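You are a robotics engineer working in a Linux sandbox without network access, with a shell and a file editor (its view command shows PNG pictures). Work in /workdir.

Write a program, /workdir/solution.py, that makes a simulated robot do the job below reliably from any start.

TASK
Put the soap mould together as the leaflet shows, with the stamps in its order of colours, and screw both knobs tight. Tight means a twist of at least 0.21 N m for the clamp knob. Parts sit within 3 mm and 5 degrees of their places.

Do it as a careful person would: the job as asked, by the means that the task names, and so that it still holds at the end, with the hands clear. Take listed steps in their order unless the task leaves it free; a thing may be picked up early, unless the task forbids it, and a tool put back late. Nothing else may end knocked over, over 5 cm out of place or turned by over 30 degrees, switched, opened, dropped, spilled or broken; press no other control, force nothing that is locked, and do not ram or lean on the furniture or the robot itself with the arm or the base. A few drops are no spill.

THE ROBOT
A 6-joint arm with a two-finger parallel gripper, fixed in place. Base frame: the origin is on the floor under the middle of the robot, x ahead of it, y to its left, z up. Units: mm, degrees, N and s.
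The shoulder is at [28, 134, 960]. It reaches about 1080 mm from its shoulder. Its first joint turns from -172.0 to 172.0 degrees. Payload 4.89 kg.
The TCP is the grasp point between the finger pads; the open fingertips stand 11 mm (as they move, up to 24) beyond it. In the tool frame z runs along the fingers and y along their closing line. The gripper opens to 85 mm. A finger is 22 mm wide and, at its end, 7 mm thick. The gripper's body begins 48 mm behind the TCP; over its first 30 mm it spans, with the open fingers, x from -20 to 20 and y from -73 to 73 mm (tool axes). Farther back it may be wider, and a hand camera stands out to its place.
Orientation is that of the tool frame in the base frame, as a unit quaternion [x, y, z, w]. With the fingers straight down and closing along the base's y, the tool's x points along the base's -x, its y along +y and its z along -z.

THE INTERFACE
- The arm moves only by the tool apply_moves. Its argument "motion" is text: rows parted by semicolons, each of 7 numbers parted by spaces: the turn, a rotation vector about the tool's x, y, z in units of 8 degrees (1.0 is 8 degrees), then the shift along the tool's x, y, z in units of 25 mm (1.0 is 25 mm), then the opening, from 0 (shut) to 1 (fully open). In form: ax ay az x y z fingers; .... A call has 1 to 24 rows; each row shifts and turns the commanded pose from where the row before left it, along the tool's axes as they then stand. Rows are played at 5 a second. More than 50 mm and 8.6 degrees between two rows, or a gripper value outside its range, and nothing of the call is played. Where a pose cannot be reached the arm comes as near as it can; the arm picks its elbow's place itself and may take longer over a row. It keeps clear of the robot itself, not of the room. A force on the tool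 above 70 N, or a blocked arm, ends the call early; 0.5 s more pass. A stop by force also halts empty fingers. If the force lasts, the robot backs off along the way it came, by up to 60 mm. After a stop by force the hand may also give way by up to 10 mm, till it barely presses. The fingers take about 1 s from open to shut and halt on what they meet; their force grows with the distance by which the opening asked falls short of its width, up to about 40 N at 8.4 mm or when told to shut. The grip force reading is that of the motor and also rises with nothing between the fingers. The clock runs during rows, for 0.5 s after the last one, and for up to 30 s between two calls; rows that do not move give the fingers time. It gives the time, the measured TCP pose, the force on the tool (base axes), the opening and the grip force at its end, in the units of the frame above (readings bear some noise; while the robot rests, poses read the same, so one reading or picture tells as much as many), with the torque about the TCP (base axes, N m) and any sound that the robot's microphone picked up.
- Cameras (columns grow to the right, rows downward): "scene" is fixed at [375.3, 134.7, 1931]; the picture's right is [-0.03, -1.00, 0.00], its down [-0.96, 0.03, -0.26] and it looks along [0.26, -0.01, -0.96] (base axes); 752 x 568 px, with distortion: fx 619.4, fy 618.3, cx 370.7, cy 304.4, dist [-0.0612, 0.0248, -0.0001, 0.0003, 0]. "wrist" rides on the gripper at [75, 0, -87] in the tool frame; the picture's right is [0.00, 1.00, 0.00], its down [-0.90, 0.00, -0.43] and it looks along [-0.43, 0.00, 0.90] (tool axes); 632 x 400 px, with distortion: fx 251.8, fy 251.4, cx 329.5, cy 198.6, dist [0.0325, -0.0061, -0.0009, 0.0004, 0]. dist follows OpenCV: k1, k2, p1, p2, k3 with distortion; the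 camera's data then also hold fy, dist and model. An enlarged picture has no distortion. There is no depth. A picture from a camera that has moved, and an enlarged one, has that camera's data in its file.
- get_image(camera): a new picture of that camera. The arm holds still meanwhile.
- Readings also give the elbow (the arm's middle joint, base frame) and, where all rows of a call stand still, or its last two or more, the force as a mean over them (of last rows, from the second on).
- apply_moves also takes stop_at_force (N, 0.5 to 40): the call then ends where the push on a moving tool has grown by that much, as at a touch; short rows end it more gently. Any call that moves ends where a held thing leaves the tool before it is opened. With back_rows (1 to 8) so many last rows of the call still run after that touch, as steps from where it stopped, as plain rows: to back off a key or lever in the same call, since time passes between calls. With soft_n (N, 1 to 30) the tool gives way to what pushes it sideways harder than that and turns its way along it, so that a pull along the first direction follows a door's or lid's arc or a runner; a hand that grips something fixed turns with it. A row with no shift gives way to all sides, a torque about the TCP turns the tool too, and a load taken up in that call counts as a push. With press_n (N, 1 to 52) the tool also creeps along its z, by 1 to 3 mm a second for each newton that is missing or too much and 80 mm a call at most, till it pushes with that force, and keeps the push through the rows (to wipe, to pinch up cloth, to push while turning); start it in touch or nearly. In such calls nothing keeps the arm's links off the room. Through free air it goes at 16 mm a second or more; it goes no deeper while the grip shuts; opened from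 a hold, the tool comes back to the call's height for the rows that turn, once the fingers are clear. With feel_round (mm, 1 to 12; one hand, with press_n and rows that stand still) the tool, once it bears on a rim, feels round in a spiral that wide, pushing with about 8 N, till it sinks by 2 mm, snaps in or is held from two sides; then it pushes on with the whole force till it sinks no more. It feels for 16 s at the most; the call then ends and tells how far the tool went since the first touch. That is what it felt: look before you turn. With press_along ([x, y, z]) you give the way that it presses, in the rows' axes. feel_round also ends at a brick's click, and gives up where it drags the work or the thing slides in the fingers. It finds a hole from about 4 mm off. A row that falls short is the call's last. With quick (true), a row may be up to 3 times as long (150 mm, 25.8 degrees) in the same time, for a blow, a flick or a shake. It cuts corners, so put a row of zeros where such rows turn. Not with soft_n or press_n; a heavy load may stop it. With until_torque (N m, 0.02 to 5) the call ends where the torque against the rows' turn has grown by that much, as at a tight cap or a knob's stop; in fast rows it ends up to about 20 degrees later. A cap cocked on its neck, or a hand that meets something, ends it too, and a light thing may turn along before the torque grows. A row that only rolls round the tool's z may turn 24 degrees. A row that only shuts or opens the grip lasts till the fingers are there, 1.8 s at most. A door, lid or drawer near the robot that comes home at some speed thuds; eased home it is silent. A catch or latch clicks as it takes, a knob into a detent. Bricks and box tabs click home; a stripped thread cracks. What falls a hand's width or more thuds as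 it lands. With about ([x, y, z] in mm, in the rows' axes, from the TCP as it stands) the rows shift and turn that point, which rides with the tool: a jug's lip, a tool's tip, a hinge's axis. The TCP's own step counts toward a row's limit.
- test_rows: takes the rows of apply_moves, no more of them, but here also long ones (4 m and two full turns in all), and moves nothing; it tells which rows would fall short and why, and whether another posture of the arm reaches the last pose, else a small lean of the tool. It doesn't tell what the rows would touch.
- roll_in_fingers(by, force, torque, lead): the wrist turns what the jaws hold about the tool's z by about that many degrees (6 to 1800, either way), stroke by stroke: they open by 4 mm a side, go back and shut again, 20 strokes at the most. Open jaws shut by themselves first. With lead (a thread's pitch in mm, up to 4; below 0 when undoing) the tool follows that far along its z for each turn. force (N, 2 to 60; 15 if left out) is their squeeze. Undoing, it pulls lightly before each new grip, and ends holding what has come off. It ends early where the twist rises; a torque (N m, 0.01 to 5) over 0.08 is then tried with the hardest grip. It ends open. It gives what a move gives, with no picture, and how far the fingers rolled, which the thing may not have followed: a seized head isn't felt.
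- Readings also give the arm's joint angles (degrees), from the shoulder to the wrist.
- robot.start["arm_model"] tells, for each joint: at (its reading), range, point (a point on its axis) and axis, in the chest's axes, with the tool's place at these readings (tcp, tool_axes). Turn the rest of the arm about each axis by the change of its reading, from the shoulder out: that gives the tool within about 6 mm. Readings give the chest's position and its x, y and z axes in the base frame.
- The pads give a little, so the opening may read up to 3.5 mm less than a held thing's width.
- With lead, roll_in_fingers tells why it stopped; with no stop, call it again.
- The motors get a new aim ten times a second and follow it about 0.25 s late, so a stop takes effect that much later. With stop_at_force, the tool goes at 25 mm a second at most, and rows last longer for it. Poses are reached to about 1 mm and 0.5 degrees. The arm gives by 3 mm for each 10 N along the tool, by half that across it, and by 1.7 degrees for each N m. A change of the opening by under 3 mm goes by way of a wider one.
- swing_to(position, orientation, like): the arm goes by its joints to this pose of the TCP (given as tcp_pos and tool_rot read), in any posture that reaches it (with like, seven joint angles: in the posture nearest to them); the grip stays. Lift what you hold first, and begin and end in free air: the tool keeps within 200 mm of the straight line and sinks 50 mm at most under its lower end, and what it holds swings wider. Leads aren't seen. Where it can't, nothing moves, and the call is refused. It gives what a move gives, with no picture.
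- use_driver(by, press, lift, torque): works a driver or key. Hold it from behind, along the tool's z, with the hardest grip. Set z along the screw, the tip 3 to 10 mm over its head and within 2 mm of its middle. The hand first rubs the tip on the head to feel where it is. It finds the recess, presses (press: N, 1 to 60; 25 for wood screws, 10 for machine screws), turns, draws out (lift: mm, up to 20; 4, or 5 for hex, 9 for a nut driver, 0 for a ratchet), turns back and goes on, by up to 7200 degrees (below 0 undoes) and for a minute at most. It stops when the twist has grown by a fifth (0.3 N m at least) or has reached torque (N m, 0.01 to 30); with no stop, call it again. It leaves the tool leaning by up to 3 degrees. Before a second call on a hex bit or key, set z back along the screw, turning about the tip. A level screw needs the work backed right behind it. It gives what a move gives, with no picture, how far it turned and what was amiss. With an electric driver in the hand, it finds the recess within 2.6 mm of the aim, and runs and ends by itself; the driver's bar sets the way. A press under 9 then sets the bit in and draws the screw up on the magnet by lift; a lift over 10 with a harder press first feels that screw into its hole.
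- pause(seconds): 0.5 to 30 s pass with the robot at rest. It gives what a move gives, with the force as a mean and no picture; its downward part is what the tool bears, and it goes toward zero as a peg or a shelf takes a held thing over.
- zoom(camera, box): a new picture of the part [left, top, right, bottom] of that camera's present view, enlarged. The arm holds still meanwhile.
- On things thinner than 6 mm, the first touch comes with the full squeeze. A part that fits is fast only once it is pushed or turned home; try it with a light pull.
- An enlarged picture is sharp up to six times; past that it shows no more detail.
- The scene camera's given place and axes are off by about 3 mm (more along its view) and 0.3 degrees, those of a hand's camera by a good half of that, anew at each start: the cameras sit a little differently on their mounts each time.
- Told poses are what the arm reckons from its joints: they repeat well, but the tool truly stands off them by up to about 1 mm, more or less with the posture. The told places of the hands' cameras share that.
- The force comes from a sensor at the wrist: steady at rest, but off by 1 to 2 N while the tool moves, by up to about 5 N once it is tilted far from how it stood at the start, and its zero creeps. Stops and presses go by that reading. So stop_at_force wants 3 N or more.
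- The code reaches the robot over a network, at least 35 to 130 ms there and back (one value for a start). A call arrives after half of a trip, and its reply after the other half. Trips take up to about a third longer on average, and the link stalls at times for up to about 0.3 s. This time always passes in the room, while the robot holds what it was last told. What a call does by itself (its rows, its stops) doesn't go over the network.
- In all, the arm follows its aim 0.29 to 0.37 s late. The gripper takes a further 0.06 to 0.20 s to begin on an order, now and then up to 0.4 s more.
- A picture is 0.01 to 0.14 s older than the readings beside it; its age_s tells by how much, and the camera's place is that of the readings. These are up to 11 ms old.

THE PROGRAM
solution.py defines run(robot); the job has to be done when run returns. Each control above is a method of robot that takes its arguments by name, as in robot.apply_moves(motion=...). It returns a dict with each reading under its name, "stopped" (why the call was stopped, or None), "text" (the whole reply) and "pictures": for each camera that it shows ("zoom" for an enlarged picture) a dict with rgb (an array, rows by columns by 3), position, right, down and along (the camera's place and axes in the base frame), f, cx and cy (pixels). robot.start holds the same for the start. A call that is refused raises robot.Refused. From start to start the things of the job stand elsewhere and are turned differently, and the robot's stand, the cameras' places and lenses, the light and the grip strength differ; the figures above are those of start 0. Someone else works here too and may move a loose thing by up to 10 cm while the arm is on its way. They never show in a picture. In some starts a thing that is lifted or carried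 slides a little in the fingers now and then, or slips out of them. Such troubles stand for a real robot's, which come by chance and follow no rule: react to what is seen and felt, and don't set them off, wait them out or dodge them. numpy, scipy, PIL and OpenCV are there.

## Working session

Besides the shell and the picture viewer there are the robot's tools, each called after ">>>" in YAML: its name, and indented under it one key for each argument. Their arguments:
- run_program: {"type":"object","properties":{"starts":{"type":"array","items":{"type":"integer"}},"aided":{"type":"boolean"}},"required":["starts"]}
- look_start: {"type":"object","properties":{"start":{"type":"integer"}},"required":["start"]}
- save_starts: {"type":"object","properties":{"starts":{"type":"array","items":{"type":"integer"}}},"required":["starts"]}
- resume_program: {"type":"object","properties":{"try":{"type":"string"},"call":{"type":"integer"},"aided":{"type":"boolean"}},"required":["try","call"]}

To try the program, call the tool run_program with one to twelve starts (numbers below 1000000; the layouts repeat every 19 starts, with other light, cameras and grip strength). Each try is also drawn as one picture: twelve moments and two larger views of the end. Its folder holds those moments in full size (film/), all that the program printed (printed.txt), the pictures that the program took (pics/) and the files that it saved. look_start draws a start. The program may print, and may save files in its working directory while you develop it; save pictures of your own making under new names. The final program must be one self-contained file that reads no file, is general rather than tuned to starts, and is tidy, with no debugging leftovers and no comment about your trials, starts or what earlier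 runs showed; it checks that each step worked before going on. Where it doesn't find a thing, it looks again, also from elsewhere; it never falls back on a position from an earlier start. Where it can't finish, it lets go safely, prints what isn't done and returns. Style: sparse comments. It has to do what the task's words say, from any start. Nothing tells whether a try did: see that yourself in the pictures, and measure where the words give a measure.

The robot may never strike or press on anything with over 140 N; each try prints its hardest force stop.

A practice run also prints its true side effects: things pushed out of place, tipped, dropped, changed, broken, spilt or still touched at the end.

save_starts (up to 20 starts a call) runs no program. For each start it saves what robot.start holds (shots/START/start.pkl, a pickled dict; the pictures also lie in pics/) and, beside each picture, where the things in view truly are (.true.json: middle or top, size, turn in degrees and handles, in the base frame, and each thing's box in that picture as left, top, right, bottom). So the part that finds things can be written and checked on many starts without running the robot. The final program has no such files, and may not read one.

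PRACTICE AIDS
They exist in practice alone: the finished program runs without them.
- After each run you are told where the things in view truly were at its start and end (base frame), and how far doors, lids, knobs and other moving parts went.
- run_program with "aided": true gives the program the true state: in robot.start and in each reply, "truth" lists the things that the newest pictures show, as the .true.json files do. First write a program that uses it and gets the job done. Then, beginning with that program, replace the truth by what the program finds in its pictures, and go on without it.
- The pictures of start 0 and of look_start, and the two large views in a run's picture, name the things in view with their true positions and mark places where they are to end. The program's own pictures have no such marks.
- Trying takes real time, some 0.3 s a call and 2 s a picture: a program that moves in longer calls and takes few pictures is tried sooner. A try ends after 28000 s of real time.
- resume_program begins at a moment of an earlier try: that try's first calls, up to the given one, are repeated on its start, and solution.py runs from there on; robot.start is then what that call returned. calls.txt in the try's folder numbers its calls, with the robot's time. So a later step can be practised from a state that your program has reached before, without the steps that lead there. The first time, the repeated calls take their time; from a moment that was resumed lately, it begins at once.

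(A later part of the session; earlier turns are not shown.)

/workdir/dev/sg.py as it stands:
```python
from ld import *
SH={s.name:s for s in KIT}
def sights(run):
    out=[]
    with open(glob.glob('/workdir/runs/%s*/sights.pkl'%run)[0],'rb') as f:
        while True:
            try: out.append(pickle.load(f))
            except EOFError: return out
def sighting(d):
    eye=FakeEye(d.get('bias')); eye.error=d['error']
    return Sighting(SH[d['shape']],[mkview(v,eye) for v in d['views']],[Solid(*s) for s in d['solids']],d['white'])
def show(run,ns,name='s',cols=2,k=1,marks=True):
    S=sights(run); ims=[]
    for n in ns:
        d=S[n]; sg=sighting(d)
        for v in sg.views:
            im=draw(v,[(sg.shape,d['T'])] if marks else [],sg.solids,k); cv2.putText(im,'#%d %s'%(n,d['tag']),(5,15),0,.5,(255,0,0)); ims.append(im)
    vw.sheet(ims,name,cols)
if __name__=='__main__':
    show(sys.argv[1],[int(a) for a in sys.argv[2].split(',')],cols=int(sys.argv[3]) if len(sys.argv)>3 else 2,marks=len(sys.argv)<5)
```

View /workdir/v/s.png

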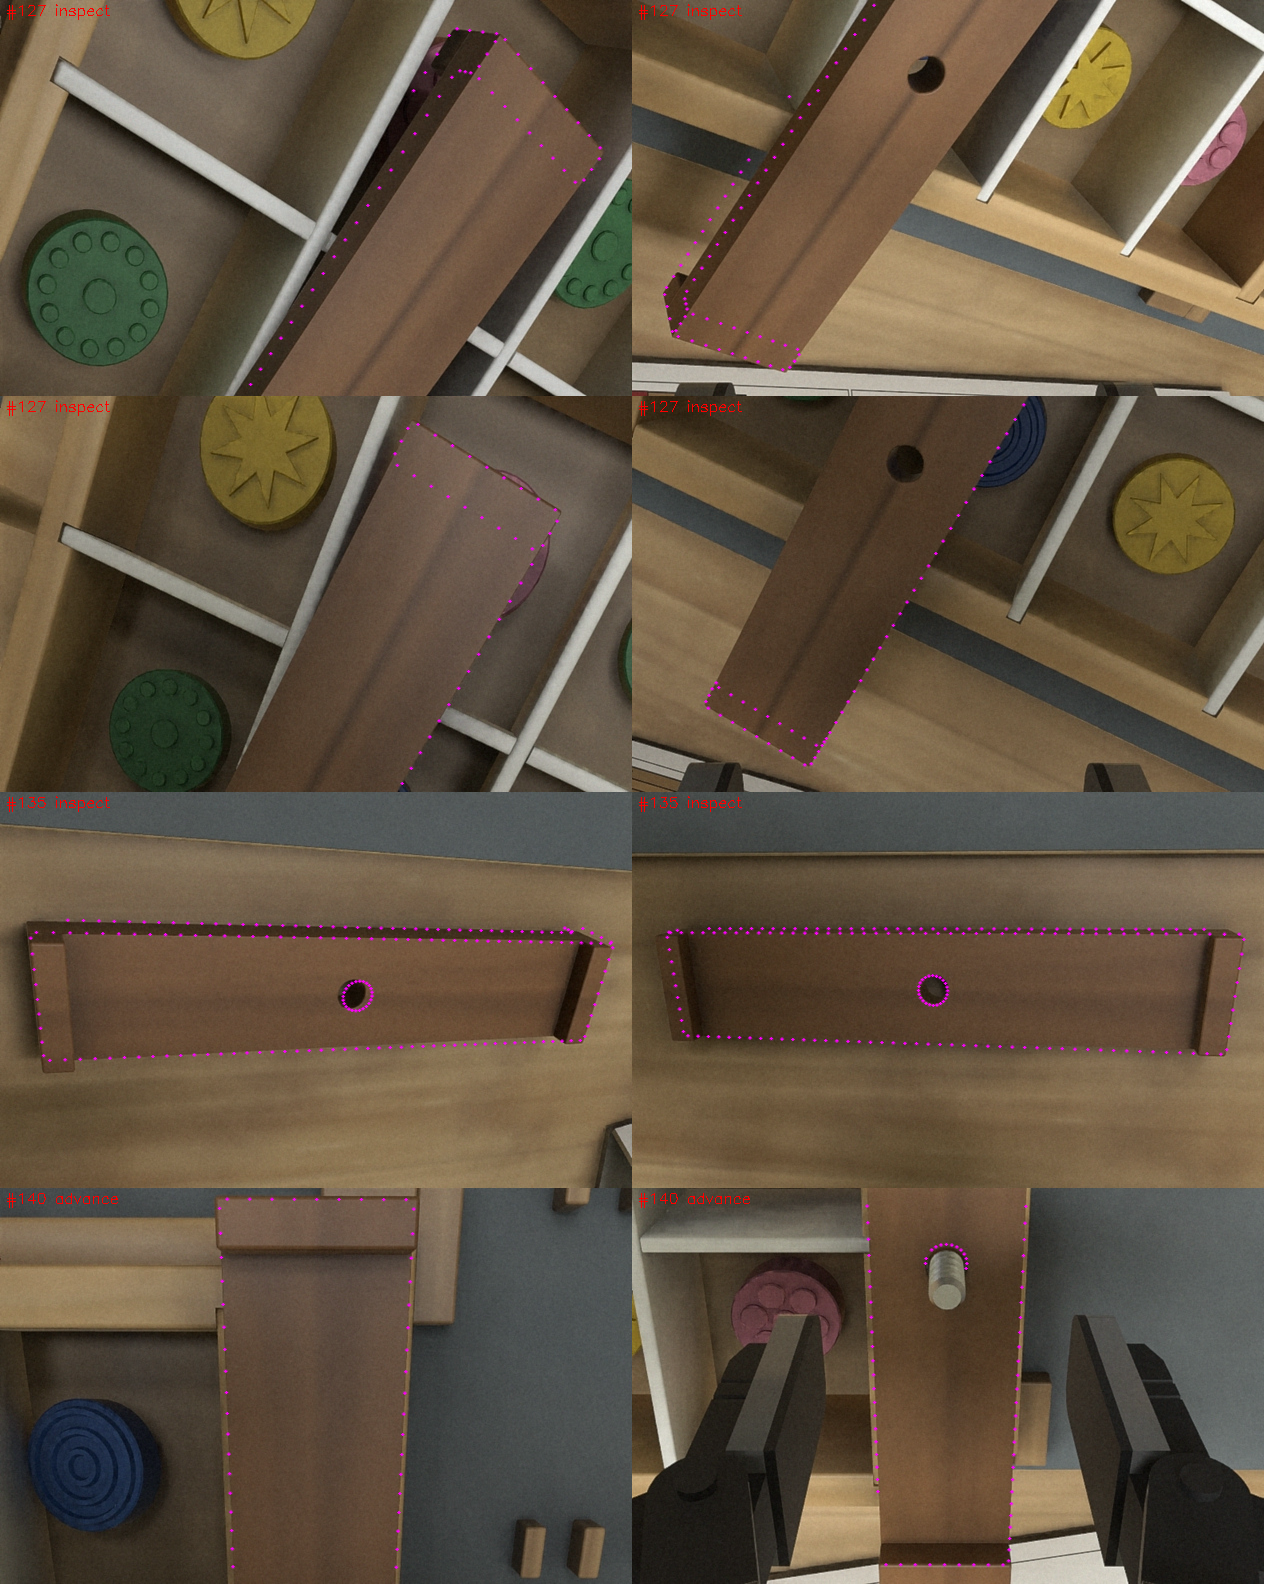

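```bash
cd /workdir && f(){ grep -v "stopped in row\|stock#" runs/040_start$1/log.txt | awk "/$2/,0" | cut -c1-150 | head -$3; echo; }; f 230 "DROP mould end" 42; f 235 "DROP mould end" 34
```

```text
 376  547.0 DROP mould end 0.7854217275024881 [  -1.9  127.3  108.3    0.1    0.3 -141.9]
 378  550.7 TROUBLE dropped on purpose
 399  579.2   inspect#65 mould end [ -91.5  -13.7   53.1 -178.3    0.4   89.8] [-1.2 -4.3  3. ] 0.70
 399  579.2   plan final c1.5 play 14 tool [-90.6  13.5  81.4 178.3  -0.4 -90.2] -> [  27.1  123.    48.4 -180.    -0.2 -180. ]
 402  584.2   pick#66 [ 0.2  1.1 -0.   0.  -0.  -0.1] 0.44
 402  584.2 TROUBLE a mould end is not where it was
 408  593.0   inspect#67 mould end [ -84.4  -10.7   52.5 -175.9    0.2   89.8] [3.1 7.1 0.4] 0.69
 408  593.0   plan final c1.6 play 14 tool [-82.3  16.4  80.8 175.9  -0.2 -90.2] -> [  27.1  123.    48.4 -180.    -0.2 -180. ]
 411  598.0   pick#68 [-0.1 -0.8 -0.  -0.  -0.  -0.2] 0.72
 418  608.5 TROUBLE the fingers did not close on the mould end
 429  619.3 mould [714.8 275.5 764.8] 0.02
 433  626.1   inspect#69 mould end [-86.9 -10.8  50.9  -1.9  -0.5  90.1] [-0.  -1.6  1.7] 0.68
 433  626.1   plan final c1.8 play 14 tool [-87.8 -38.   79.2 178.1  -0.5  90.1] -> [  27.1  123.    48.4 -180.    -0.2 -180. ]
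 436  632.3   pick#70 [-0.   0.1  0.  -0.   0.   0.2] 0.56
 436  632.3 TROUBLE a mould end is not where it was
 442  642.3   inspect#71 mould end [-89.6  -9.9  51.8  -2.7  -0.5  90.1] [0.9 2.6 0.9] 0.68
 442  642.3   plan final c1.8 play 14 tool [-90.9 -37.1  80.  177.3  -0.5  90.1] -> [  27.1  123.    48.4 -180.    -0.2 -180. ]
 445  648.7   pick#72 [ 0.1  0.2  0.  -0.   0.  -0.1] 0.52
 445  648.7 TROUBLE a mould end is not where it was
 451  658.7   inspect#73 mould end [-88.7 -27.2  51.1  -2.7  -0.5  90.1] [-17.3  -0.9  -0.5] 0.71
 451  658.7   plan final c1.8 play 14 tool [-89.9 -54.4  79.4 177.3  -0.5  90.1] -> [  27.1  123.    48.4 -180.    -0.2 -180. ]
 454  665.0   pick#74 [ 0.5  1.1 -0.1 -0.  -0.2 -0.1] 0.46
 454  665.0 TROUBLE a mould end is not where it was
 464  674.9 mould [714.8 275.5 764.8] 0.02
 468  681.5   inspect#75 mould end [ -83.3  -25.1   49.6 -175.4    0.2   89.9] [ 2.  -5.3 -1.8] 0.70
 468  681.5   plan final c1.6 play 14 tool [-80.9   1.9  77.9 175.4  -0.2 -90.1] -> [  27.1  123.    48.4 -180.    -0.2 -180. ]
 471  686.6   pick#76 [-0.5 -1.  -0.  -0.   0.  -0.1] 0.68
 479  698.6 TROUBLE the fingers did not close on the mould end
 486  708.5   inspect#77 mould end [-83.6 -37.7  46.6  -0.8   0.1  89.9] [-12.   1.   3.] 0.70
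 486  708.5   plan final c1.7 play 14 tool [-84.  -64.7  75.2 179.2   0.1  89.9] -> [  27.1  123.    48.4 -180.    -0.2 -180. ]
 489  714.6   pick#78 [-0.5 -1.5 -0.   0.  -0.  -0.6] 0.69
 495  723.6 TROUBLE the fingers did not close on the mould end
 502  735.0   inspect#79 mould end [-83.6 -38.9  47.6  -0.8   1.7  89.6] [-0.8  1.4  1. ] 0.73
 502  735.0   plan final c1.8 play 14 tool [-84.2 -65.1  76.9 179.2   1.7  89.6] -> [  27.1  123.    48.4 -180.    -0.2 -180. ]
 505  740.9   pick#80 [ 0.6 -1.  -0.   0.   0.  -0.5] 0.64
 513  753.0 TROUBLE the fingers did not close on the mould end
 524  764.0 mould [714.8 275.5 764.8] 0.02
 528  770.8   inspect#81 mould end [-84.9 -55.5  47.3  -1.4   0.1  89.9] [-17.2   2.1  -0.8] 0.75
 528  770.8   plan final c1.7 play 14 tool [-85.6 -82.5  75.8 178.6   0.1  89.9] -> [  27.1  123.    48.4 -180.    -0.2 -180. ]
 531  776.8   pick#82 [ 0.1 -0.6 -0.   0.   0.   0. ] 0.53
 531  776.8 TROUBLE a mould end is not where it was
 537  787.0   inspect#83 mould end [-83.8 -68.8  49.4  -1.   -1.9  90.3] [-13.2  -1.1   2. ] 0.77

 509  734.3 DROP mould end 0.6140264868208811 [-27.6  49.2 108.    0.6   0.4   0. ]
 511  738.0 TROUBLE dropped on purpose
 532  769.9   inspect#87 mould end [-89.8  49.5  23.3  12.5  -0.3  90. ] [4.4 2.4 0.8] 0.45
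 532  769.9 TROUBLE a mould end is not where it was
 582  844.4   inspect#104 mould end [ 11.  145.7 -21.6  90.    0.5   0.1] [-0.  -0.1  1.6] -0.03
 582  844.4 TROUBLE a mould end is not where it was
 591  850.8 mould [765.5 275.1 766.4] -0.02
 611  881.4   inspect#113 mould end [   4.2  145.7  -21.8  -94.8    0.2 -179.9] [-1.8  0.5  1. ] -0.03
 611  881.4 TROUBLE a mould end is not where it was
 631  911.1   inspect#122 mould end [ -22.5  114.7   86.  -128.5    4.5    1.9] [-2.6  0.4 -3.9] 0.44
 631  911.1 TROUBLE a mould end is not where it was
 651  938.5   inspect#131 mould end [  -9.9  145.6    4.4 -120.4   -0.     0.1] [ 0.3  0.8 -1.7] 0.75
 651  938.5   plan none
 651  938.5 TROUBLE there is no room to grip a mould end
 660  954.5 mould [765.5 275.1 766.4] -0.02
 665  961.8   inspect#132 mould end [  -7.9  146.8    2.8 -121.1    0.2    0. ] [2.  0.8 1.8] 0.60
 665  961.8 TROUBLE a mould end is not where it was
 685  987.8   inspect#141 mould end [  6.5 146.1   4.1  59.4  -0.1   0.1] [14.3 -0.9  1.2] 0.72
 685  987.8   plan none
 685  987.8 TROUBLE there is no room to grip a mould end
 691 1004.9   inspect#142 mould end [   7.2  146.6    7.7 -128.9    0.     0.2] [0.6 3.3 1.3] 0.78
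 691 1004.9   plan none
 691 1004.9 TROUBLE there is no room to grip a mould end
 700 1016.8 mould [765.5 275.1 766.4] -0.02
 704 1023.7   inspect#143 mould end [   5.1  145.1    4.9 -118.     0.     0.1] [-2.   3.1  0.5] 0.78
 704 1023.7   plan none
 704 1023.7 TROUBLE there is no room to grip a mould end
 710 1041.8   inspect#144 mould end [   5.7  146.4    3.5 -120.9    0.1    0.1] [0.6 0.7 1.8] 0.72
 710 1041.8   plan none
 710 1041.8 TROUBLE there is no room to grip a mould end
 715 1059.3   inspect#145 mould end [   4.7  146.2    3.8 -120.6   -0.1    0.1] [-1.  -0.2 -0.3] 0.71
 715 1059.3   plan none
 715 1059.3 TROUBLE there is no room to grip a mould end
 724 1076.8 mould [765.5 275.1 766.4] -0.02
```

```bash
cd /workdir && f(){ grep "stock#" runs/040_start$1/log.txt | grep "$2" | cut -c1-110 | head -$3; echo; }; f 230 "mould end" 10; f 235 "mould end" 34; ./py dev/sg.py 040_start235 80 4 nomarks
```

```text
 395  559.3   stock#57 mould end [-87.1 -42.5  55.6  -4.    0.4 -90. ] 0.75
 395  559.3   stock#58 mould end [  10.8  111.1   28.4   62.5    0.6 -126.6] 0.68
 395  559.3   stock#59 mould end [  85.8  -16.8   54.2 -160.1   -2.9  -91.4] 0.63
 395  559.3   stock#60 mould end [104.1 -56.9  15.8 -91.9  -0.7  87.9] 0.59
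 395  559.3   stock#61 mould end [ -87.1  -12.5   55.8 -175.8   -0.7   90. ] 0.71
 395  559.3   stock#62 mould end [ -87.    53.4   55.9 -175.7    0.9   89.8] 0.71
 395  559.3   stock#63 mould end [ 116.7  294.1   -2.6 -152.4  -15.2  -97.9] 0.65
 395  559.3   stock#64 mould end [  9.8 112.6  14.2 120.9   0.1  53.8] 0.91
 579  833.5   stock#88 mould end [-93.8  81.8  -0.5   2.8  -0.7 -90.1] 0.70
 579  833.5   stock#89 mould end [  10.2 -161.    -3.2  178.2   -1.2    0.1] 0.69

 528  746.4   stock#79 mould end [ -8.  131.8  43.5 -87.1  -0.3  -0.1] 0.52
 528  746.4   stock#80 mould end [-8.6 58.2 31.2 -0.4  0.7 -7.8] 0.53
 528  746.4   stock#81 mould end [-91.8  87.4  19.3 175.5  -0.2 -90.2] 0.48
 528  746.4   stock#82 mould end [-90.2  83.1   2.    3.9   1.1 -90.3] 0.54
 528  746.4   stock#83 mould end [ -92.1   45.1   24.4 -173.6    0.7   89.9] 0.54
 528  746.4   stock#84 mould end [ -89.3   62.5   31.7 -179.8    3.7   89.2] 0.47
 528  746.4   stock#85 mould end [ 22.6 -14.5 100.5 159.4  -0.5  90.3] 0.23
 528  746.4   stock#86 mould end [   2.1   61.2   44.  -141.6   21.3    6.7] 0.51
 548  778.0   stock#88 mould end [-94.2 -83.   -0.2   5.2   0.2 -89.9] 0.53
 548  778.0   stock#89 mould end [ -4.6 143.8  13.4  95.4   3.5 179.8] 0.40
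 548  778.0   stock#90 mould end [ -3.3 145.1  -5.3 -90.3   0.2 180. ] 0.79
 548  778.0   stock#91 mould end [-10.2 142.3  43.7 -90.4   0.4 180. ] 0.59
 548  778.0   stock#92 mould end [-277.2  -76.4   -7.  -160.3    2.9   90.5] 0.25
 548  778.0   stock#93 mould end [-250.6  120.2   67.8 -160.8   -0.8   90. ] 0.13
 548  778.0   stock#94 mould end [-250.7  128.4   67.9 -160.7   -0.9   90. ] 0.17
 548  778.0   stock#95 mould end [-250.9  -52.5   37.2   20.8    1.7   90. ] 0.03
 578  808.2   stock#96 mould end [ 11.  147.3 -21.5  89.9   0.5   0.5] 0.73
 578  808.2   stock#97 mould end [ -15.    52.4   29.3 -178.8   -1.6    2.6] 0.53
 578  808.2   stock#98 mould end [-11.5 139.1  12.9 -90.6   0.2 180. ] 0.68
 578  808.2   stock#99 mould end [312.5 555.7   5.6  93.2   1.1  88.9] 0.16
 578  808.2   stock#100 mould end [ 126.5  159.5  -29.4 -146.7   -2.1  -91. ] 0.49
 578  808.2   stock#101 mould end [ 264.5 -250.3   23.8 -150.   -37.7  126.4] 0.41
 578  808.2   stock#102 mould end [ 258.3 -230.9   64.  -142.3   31.   -29.8] 0.32
 578  808.2   stock#103 mould end [ 63.3  22.1  88.6  13.2  -1.2 -90.6] 0.14
 606  858.0   stock#105 mould end [ 12.4 145.5  -7.1 -84.9   0.    0. ] 0.80
 606  858.0   stock#106 mould end [ -15.4   52.5   29.7  174.8    1.1 -176. ] 0.49
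 606  858.0   stock#107 mould end [   2.4  146.6  -21.2  -95.2   -0.2 -176.4] 0.61
 606  858.0   stock#108 mould end [ 36.4 145.9 -16.4  89.2  -0.2 180. ] 0.79
 606  858.0   stock#109 mould end [115.1 260.9 -14.5  23.3  -6.7 -95.9] 0.19
 606  858.0   stock#110 mould end [121.9 232.3 -30.9  21.3   1.3 -89.5] 0.35
 606  858.0   stock#111 mould end [ 116.2  330.3  -16.5 -158.5    5.   -91. ] 0.21
 606  858.0   stock#112 mould end [ -0.9 168.5  -6.5   8.9   2.8   1. ] 0.25
 627  888.6   stock#114 mould end [ -4.9 144.4  -2.6 -97.   -0.   -1.8] 0.79
 627  888.6   stock#115 mould end [ -15.5   50.6   29.4    0.1    1.1 -176. ] 0.44
```

View /workdir/v/s.png

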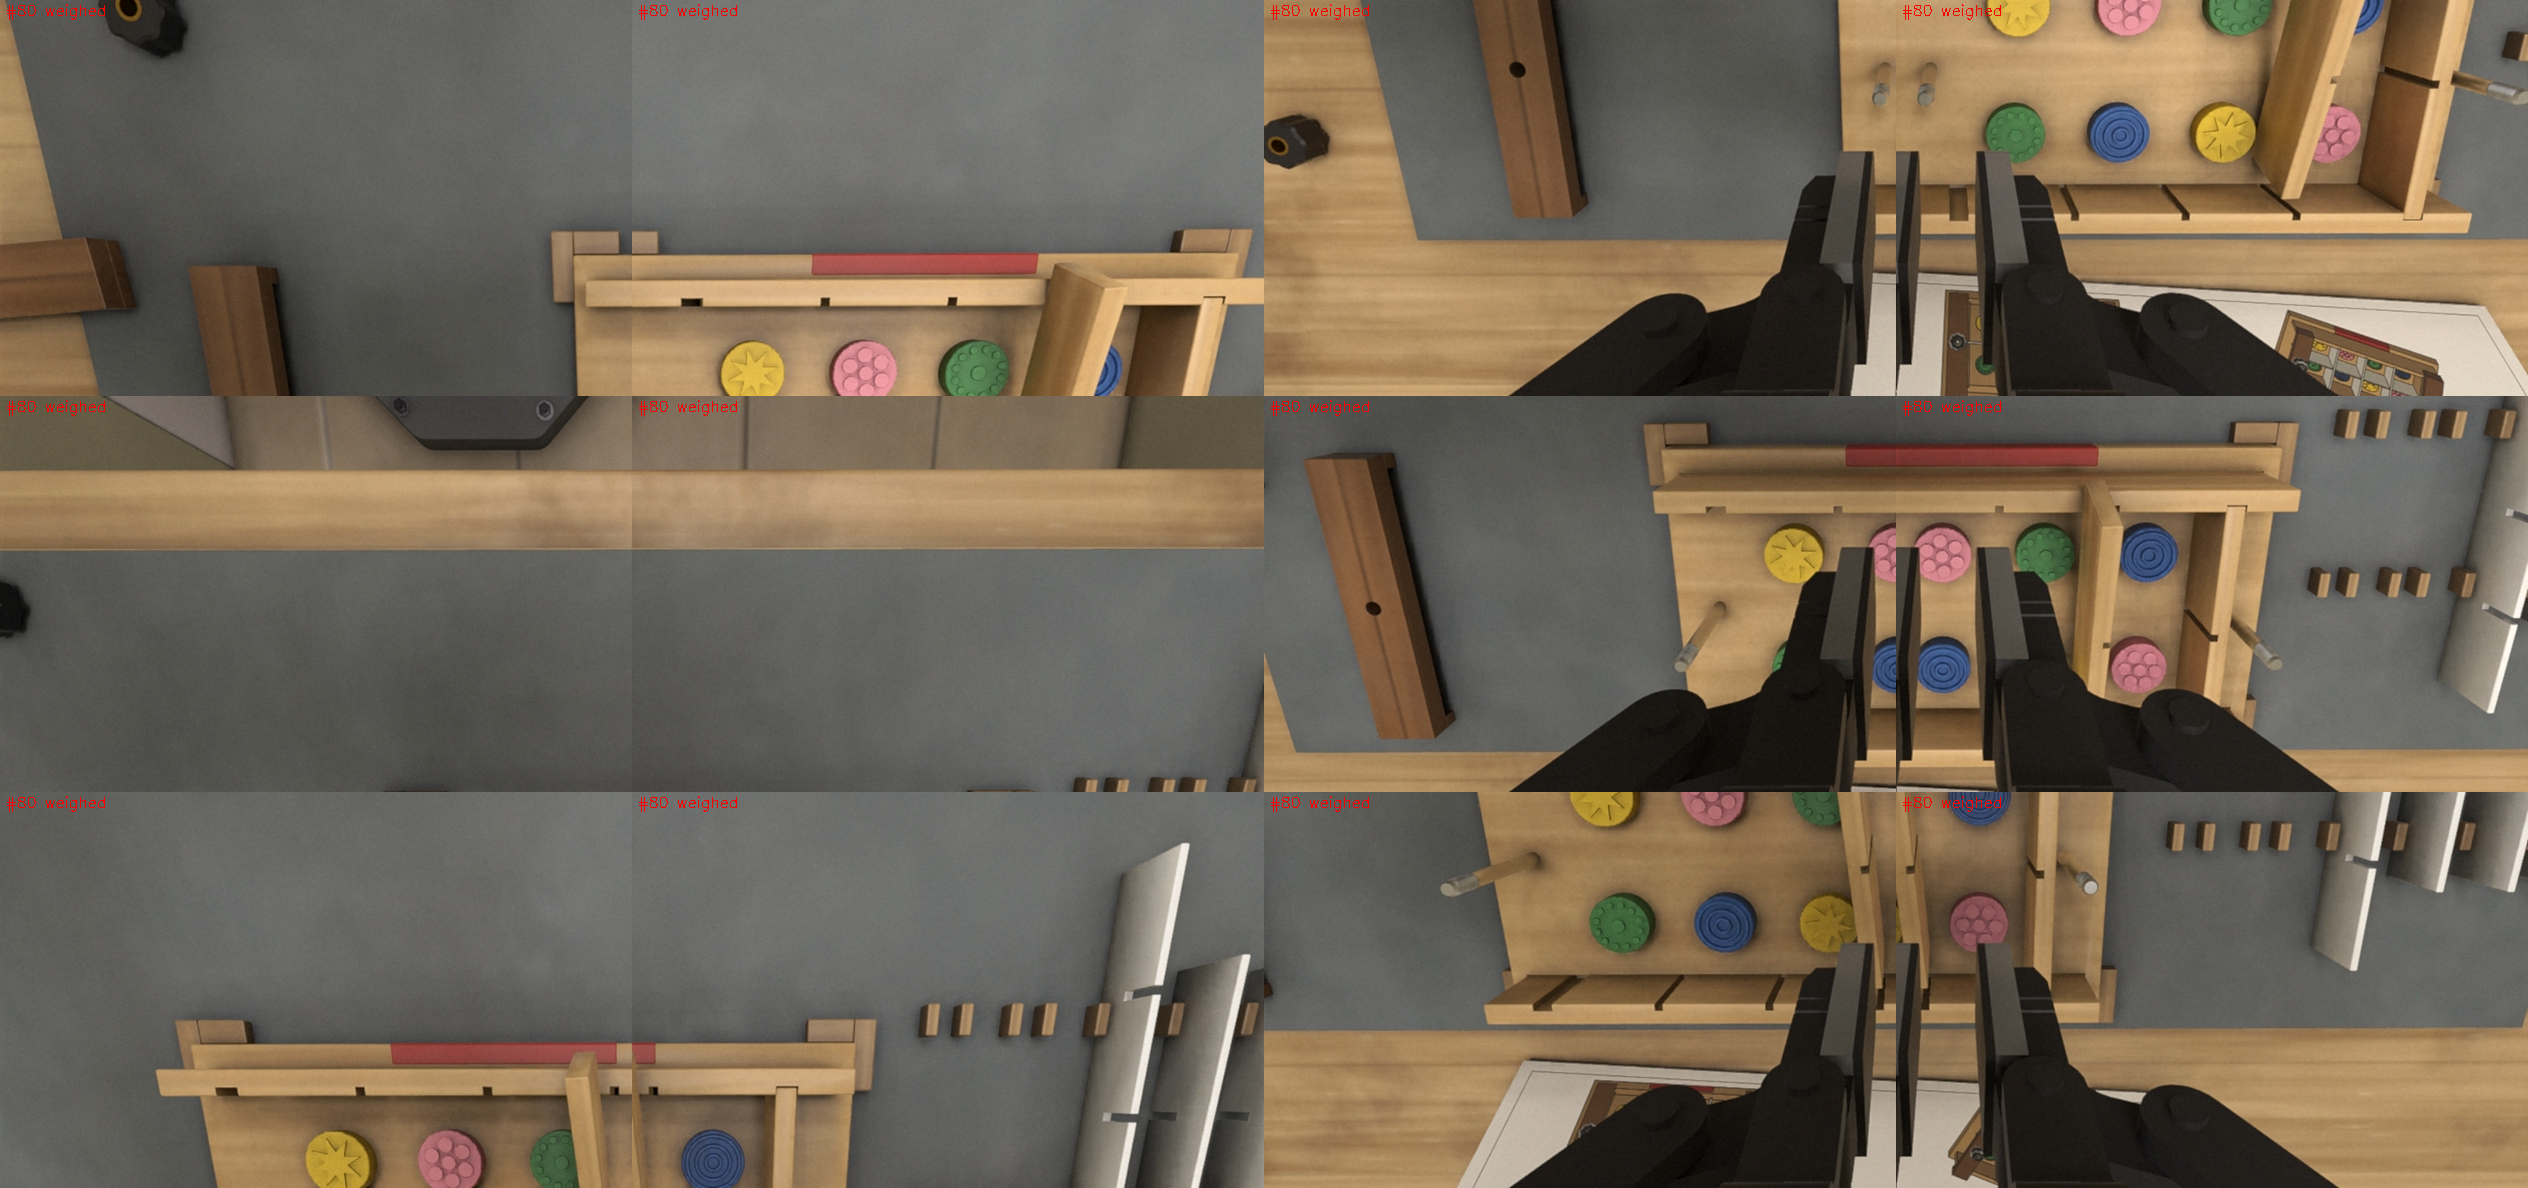

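```bash
cd /workdir && f(){ grep -v "stopped in row" runs/040_start$1/log.txt | awk "/$2/,0" | awk '!/stock#/ || $NF>0.6' | cut -c1-130 | head -$3; echo; }; f 232 "DROP knob" 44; f 240 "DROP knob" 22; f 237 "DROP knob" 26
```

```text
 777 1151.1 DROP knob 0.9292218085795386 [-14.3 101.9 100.6  -0.2   0.1  -3.3]
 779 1154.8 TROUBLE dropped on purpose
 830 1244.9   inspect#158 knob [-210.1 -461.2  -13.6   24.7  -22.2   45.9] [-0.4 -0.9 -1.2] 0.88
 830 1244.9   plan stage c3.5 play 14 tool [-209.1 -469.7    4.1  179.7   18.7  -84.2] -> [ -17.6 -370.    10.5  180.   -14.   180
 833 1253.5   pick#159 [ 0.1  0.6  0.1 -0.1  0.1  0.2] 0.95
 840 1263.0   hold#160 [ 0.   0.  -0.3 -0.2  0.2  0. ] 0.89 w 29.5 
 842 1268.9   hold#161 [ 0.1  0.  -0.1 -0.1  0.1 -0. ] 0.88 w 29.5 
 895 1365.6   inspect#196 knob [ -19.8 -370.1   -8.6    0.1    0.    -0.1] [-0.1  0.1 -0.5] 0.90
 895 1365.6   plan final c0.1 play 14 tool [ -19.8 -370.1    9.   179.9   -0.   179.9] -> [  0.  139.   78.6 180.   -0.  180. ]
 897 1368.0   pick#197 [ 0.   0.1  0.1  0.   0.  -0. ] 0.86
 907 1382.0   hold#198 [ 0.2  0.1 -0.3 -0.   0.1  0. ] 0.89 w 29.5 
 911 1390.9   hold#199 [ 0.3 -0.1  5.5 -0.1  0.8  0.1] 0.92 w 29.5 SLID
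 916 1400.4   push True [ 0.1  0.1 -0.6] F [-1.  -1.4  3.4] w 29.5
 920 1411.6   advance#200 [ 0.4 -0.   1.4  0.3  0.1  0.3] 0.87
 920 1411.6 PLACE 19 knob
 965 1467.4   stock#220 knob [-272.7 -487.7  -48.   100.9   74.7  100.5] 0.73
 965 1467.4 TROUBLE no knob is to be seen
 996 1512.7   stock#244 knob [192.5  87.4   5.1  86.5  77.2  81.4] 0.61
 996 1512.7 TROUBLE no knob is to be seen
1031 1595.6   inspect#267 knob [-107.   418.6   -9.7   -6.7    1.5   22.1] [ 7.2 -3.7  4. ] 0.30
1031 1595.6 TROUBLE a knob is not where it was
1040 1604.5 mould [715.4 274.7 766.6] 0.0
1085 1658.1 TROUBLE no knob is to be seen
1116 1706.7 TROUBLE no knob is to be seen
1147 1756.7 TROUBLE no knob is to be seen
1156 1794.2 mould [715.4 274.7 766.6] 0.0
1190 1850.7   inspect#350 knob [-107.2  418.3   -9.    -5.6   -4.8   -8. ] [ 7.1  4.7 -2.6] 0.28
1190 1850.7 TROUBLE a knob is not where it was
1236 1903.5   stock#369 knob [-270.1 -357.3  -48.1    1.5   89.4   40.9] 0.77
1236 1903.5 TROUBLE no knob is to be seen
1271 1988.4   inspect#401 knob [-106.7  419.1   -9.5   -3.8    3.    27.1] [ 6.8 -3.8 -2.2] 0.28
1271 1988.4 TROUBLE a knob is not where it was
1280 1997.6 mould [715.4 274.7 766.6] 0.0
1299 2039.1   inspect#419 knob [ 54.2 161.9  -3.5  -3.   76.3 -88.2] [-0.1 -4.1 -2.8] 0.66
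1299 2039.1 TROUBLE a knob is not where it was
1315 2047.9   stock#421 knob [ 53.7 -21.5  15.4  52.   81.5  53.3] 0.61
1315 2047.9   stock#437 knob [ 61.8 154.2  -8.    0.4  -2.1  18.8] 0.68
1349 2135.4   inspect#456 knob [-105.9  419.9  -10.2   -3.3    4.3   30.1] [ 8.3 -4.  -3.9] 0.30
1349 2135.4 TROUBLE a knob is not where it was
1365 2145.1   stock#459 knob [-59.9 158.   -9.8  -2.8  -1.7  -0.8] 0.61
1365 2145.1   stock#473 knob [ 60.  156.5  -8.6  -2.8   3.2   5. ] 0.66
1369 2179.7   inspect#474 knob [ -58.9  158.7    1.2 -170.5   82.6  -80.6] [-2.9 -6.8 -7.8] 0.71
1369 2179.7   plan none
1369 2179.7 TROUBLE there is no room to grip a knob

 803 1188.0 DROP knob 0.6269199733263069 [-74.7 -16.3 101.    0.2   0.2  -4.6]
 805 1191.9 TROUBLE dropped on purpose
 822 1200.3   stock#129 knob [-270.9   -9.5  -47.7   87.5   72.1  111.1] 0.74
 822 1200.3   stock#131 knob [ -69.9 -160.9    8.1 -134.6   85.8  -35. ] 0.73
 822 1200.3   stock#142 knob [ 36.6 -27.9  27.2  75.3  89.7  19.9] 0.73
 856 1279.5   inspect#163 knob [-156.9 -505.7  -17.2    0.1    0.1  -17. ] [0.  0.3 0.8] 0.88
 856 1279.5   plan final c0.0 play 14 tool [-156.9 -505.7    0.3  180.    -0.2  118. ] -> [ -0.1 139.   78.6 180.    0.1 180. ]
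 858 1282.3   pick#164 [-0.  -0.1  0.1  0.   0.   0. ] 0.82
 865 1291.8   hold#165 [ 0.1  0.2 -0.2 -0.2  0.1  0.1] 0.86 w 29.6 
 869 1301.5   hold#166 [ 0.1 -0.  -0.1 -0.   0.  -0. ] 0.89 w 29.6 
 874 1311.5   push True [-0.4  0.6 -0.4] F [-2.3 -1.4  4. ] w 29.6
 878 1322.4   advance#167 [ 0.2  0.2  1.4  0.5  0.1 -0.2] 0.84
 878 1322.4 PLACE 19 knob
 893 1330.8   stock#170 knob [-271.4  -37.2  -48.3   89.7   75.   108.1] 0.69
 893 1330.8   stock#178 knob [ 159.2  -69.2   16.6   86.5   54.4 -112. ] 0.63
 893 1330.8   stock#179 knob [-273.1   -6.2  -47.7  179.8   87.1  179.7] 0.72
 893 1330.8   stock#180 knob [-280.1   -9.9  -77.8   93.7   59.9   93. ] 0.71
 923 1372.5   stock#185 knob [-113.8  419.    -2.1  -84.7   90.  -173.3] 0.67
 923 1372.5   stock#186 knob [-113.2  418.8   -2.8   28.5   89.9  118.8] 0.66
 923 1372.5   stock#187 knob [-112.1  422.9   -5.3  107.4   74.6   16.4] 0.68
 923 1372.5   stock#188 knob [-109.9  418.8   -2.4  -18.4   89.9   70. ] 0.70
 927 1410.9   inspect#202 knob [-113.3  418.3   -7.8    1.    -6.5   -0.9] [5.7 0.5 0.7] 0.22

 823 1161.9 DROP knob 0.9275826033687177 [-14.  101.4 100.   -0.3   0.2  40.8]
 825 1165.5 TROUBLE dropped on purpose
 873 1218.9   stock#155 knob [ -31.5   89.9   21.7 -180.    -0.1   -4.4] 0.93
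 877 1244.9   inspect#156 knob [ -31.6   90.    21.7 -179.9   -0.1   -4.7] [-0.1 -0.1  0. ] 0.88
 877 1244.9   plan none
 877 1244.9 TROUBLE there is no room to grip a knob
 882 1257.0   inspect#157 knob [ -31.4   90.1   21.7 -179.9    0.1   -4.5] [ 0.2 -0.1 -0. ] 0.87
 882 1257.0   plan none
 882 1257.0 TROUBLE there is no room to grip a knob
 891 1269.7 mould [665.6 324.9 766.3] -0.03
 895 1276.8   inspect#158 knob [ -31.5   90.3   21.4 -179.8   -0.    -4.7] [-0.1 -0.2  0.3] 0.85
 895 1276.8   plan none
 895 1276.8 TROUBLE there is no room to grip a knob
 900 1288.2   inspect#159 knob [ -31.5   90.1   21.6 -179.9    0.    -4.6] [-0.   0.2 -0.2] 0.88
 900 1288.2   plan none
 900 1288.2 TROUBLE there is no room to grip a knob
 905 1300.2   inspect#160 knob [ -31.7   89.9   22.  -180.     0.    -4.8] [-0.1  0.2 -0.3] 0.89
 905 1300.2   plan stage c28.7 play 7 tool [-31.6  89.9  47.  180.    0.  -94.8] -> [  40.  -310.    16.1  180.     0.  -180. ]
 908 1311.0   pick#161 [-0.   0.1 -0.1 -0.   0.   0. ] 0.89
 914 1319.8 TROUBLE the fingers met something on their way in
 924 1328.8 mould [665.6 324.9 766.3] -0.03
 928 1335.7   inspect#162 knob [ -31.6   90.    21.9 -180.     0.1   -4.6] [ 0.  -0.2  0.2] 0.89
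 928 1335.7   plan stage c28.7 play 7 tool [-31.6  90.   46.9 179.9   0.  -94.6] -> [  40.  -310.    16.1  180.     0.  -180. ]
 931 1347.3   pick#163 [ 0.  -0.1 -0.1 -0.   0.   0. ] 0.87
 942 1361.6   hold#164 [ 0.1  0.  -0.3  0.1 -0.2 -0.1] 0.90 w 29.6 
 944 1367.7   hold#165 [ 0.   0.  -0.1  0.  -0.2 -0. ] 0.90 w 29.6 
```

```bash
cd /workdir && cat > /tmp/c.py <<'EOF'
import cv2,numpy as np
ims=[cv2.imread('runs/040_start%d/film.png'%s)[600:] for s in (232,240)]
cv2.imwrite('v/s.png',np.vstack(ims))
EOF
./py /tmp/c.py
```

```text
(no output)
```

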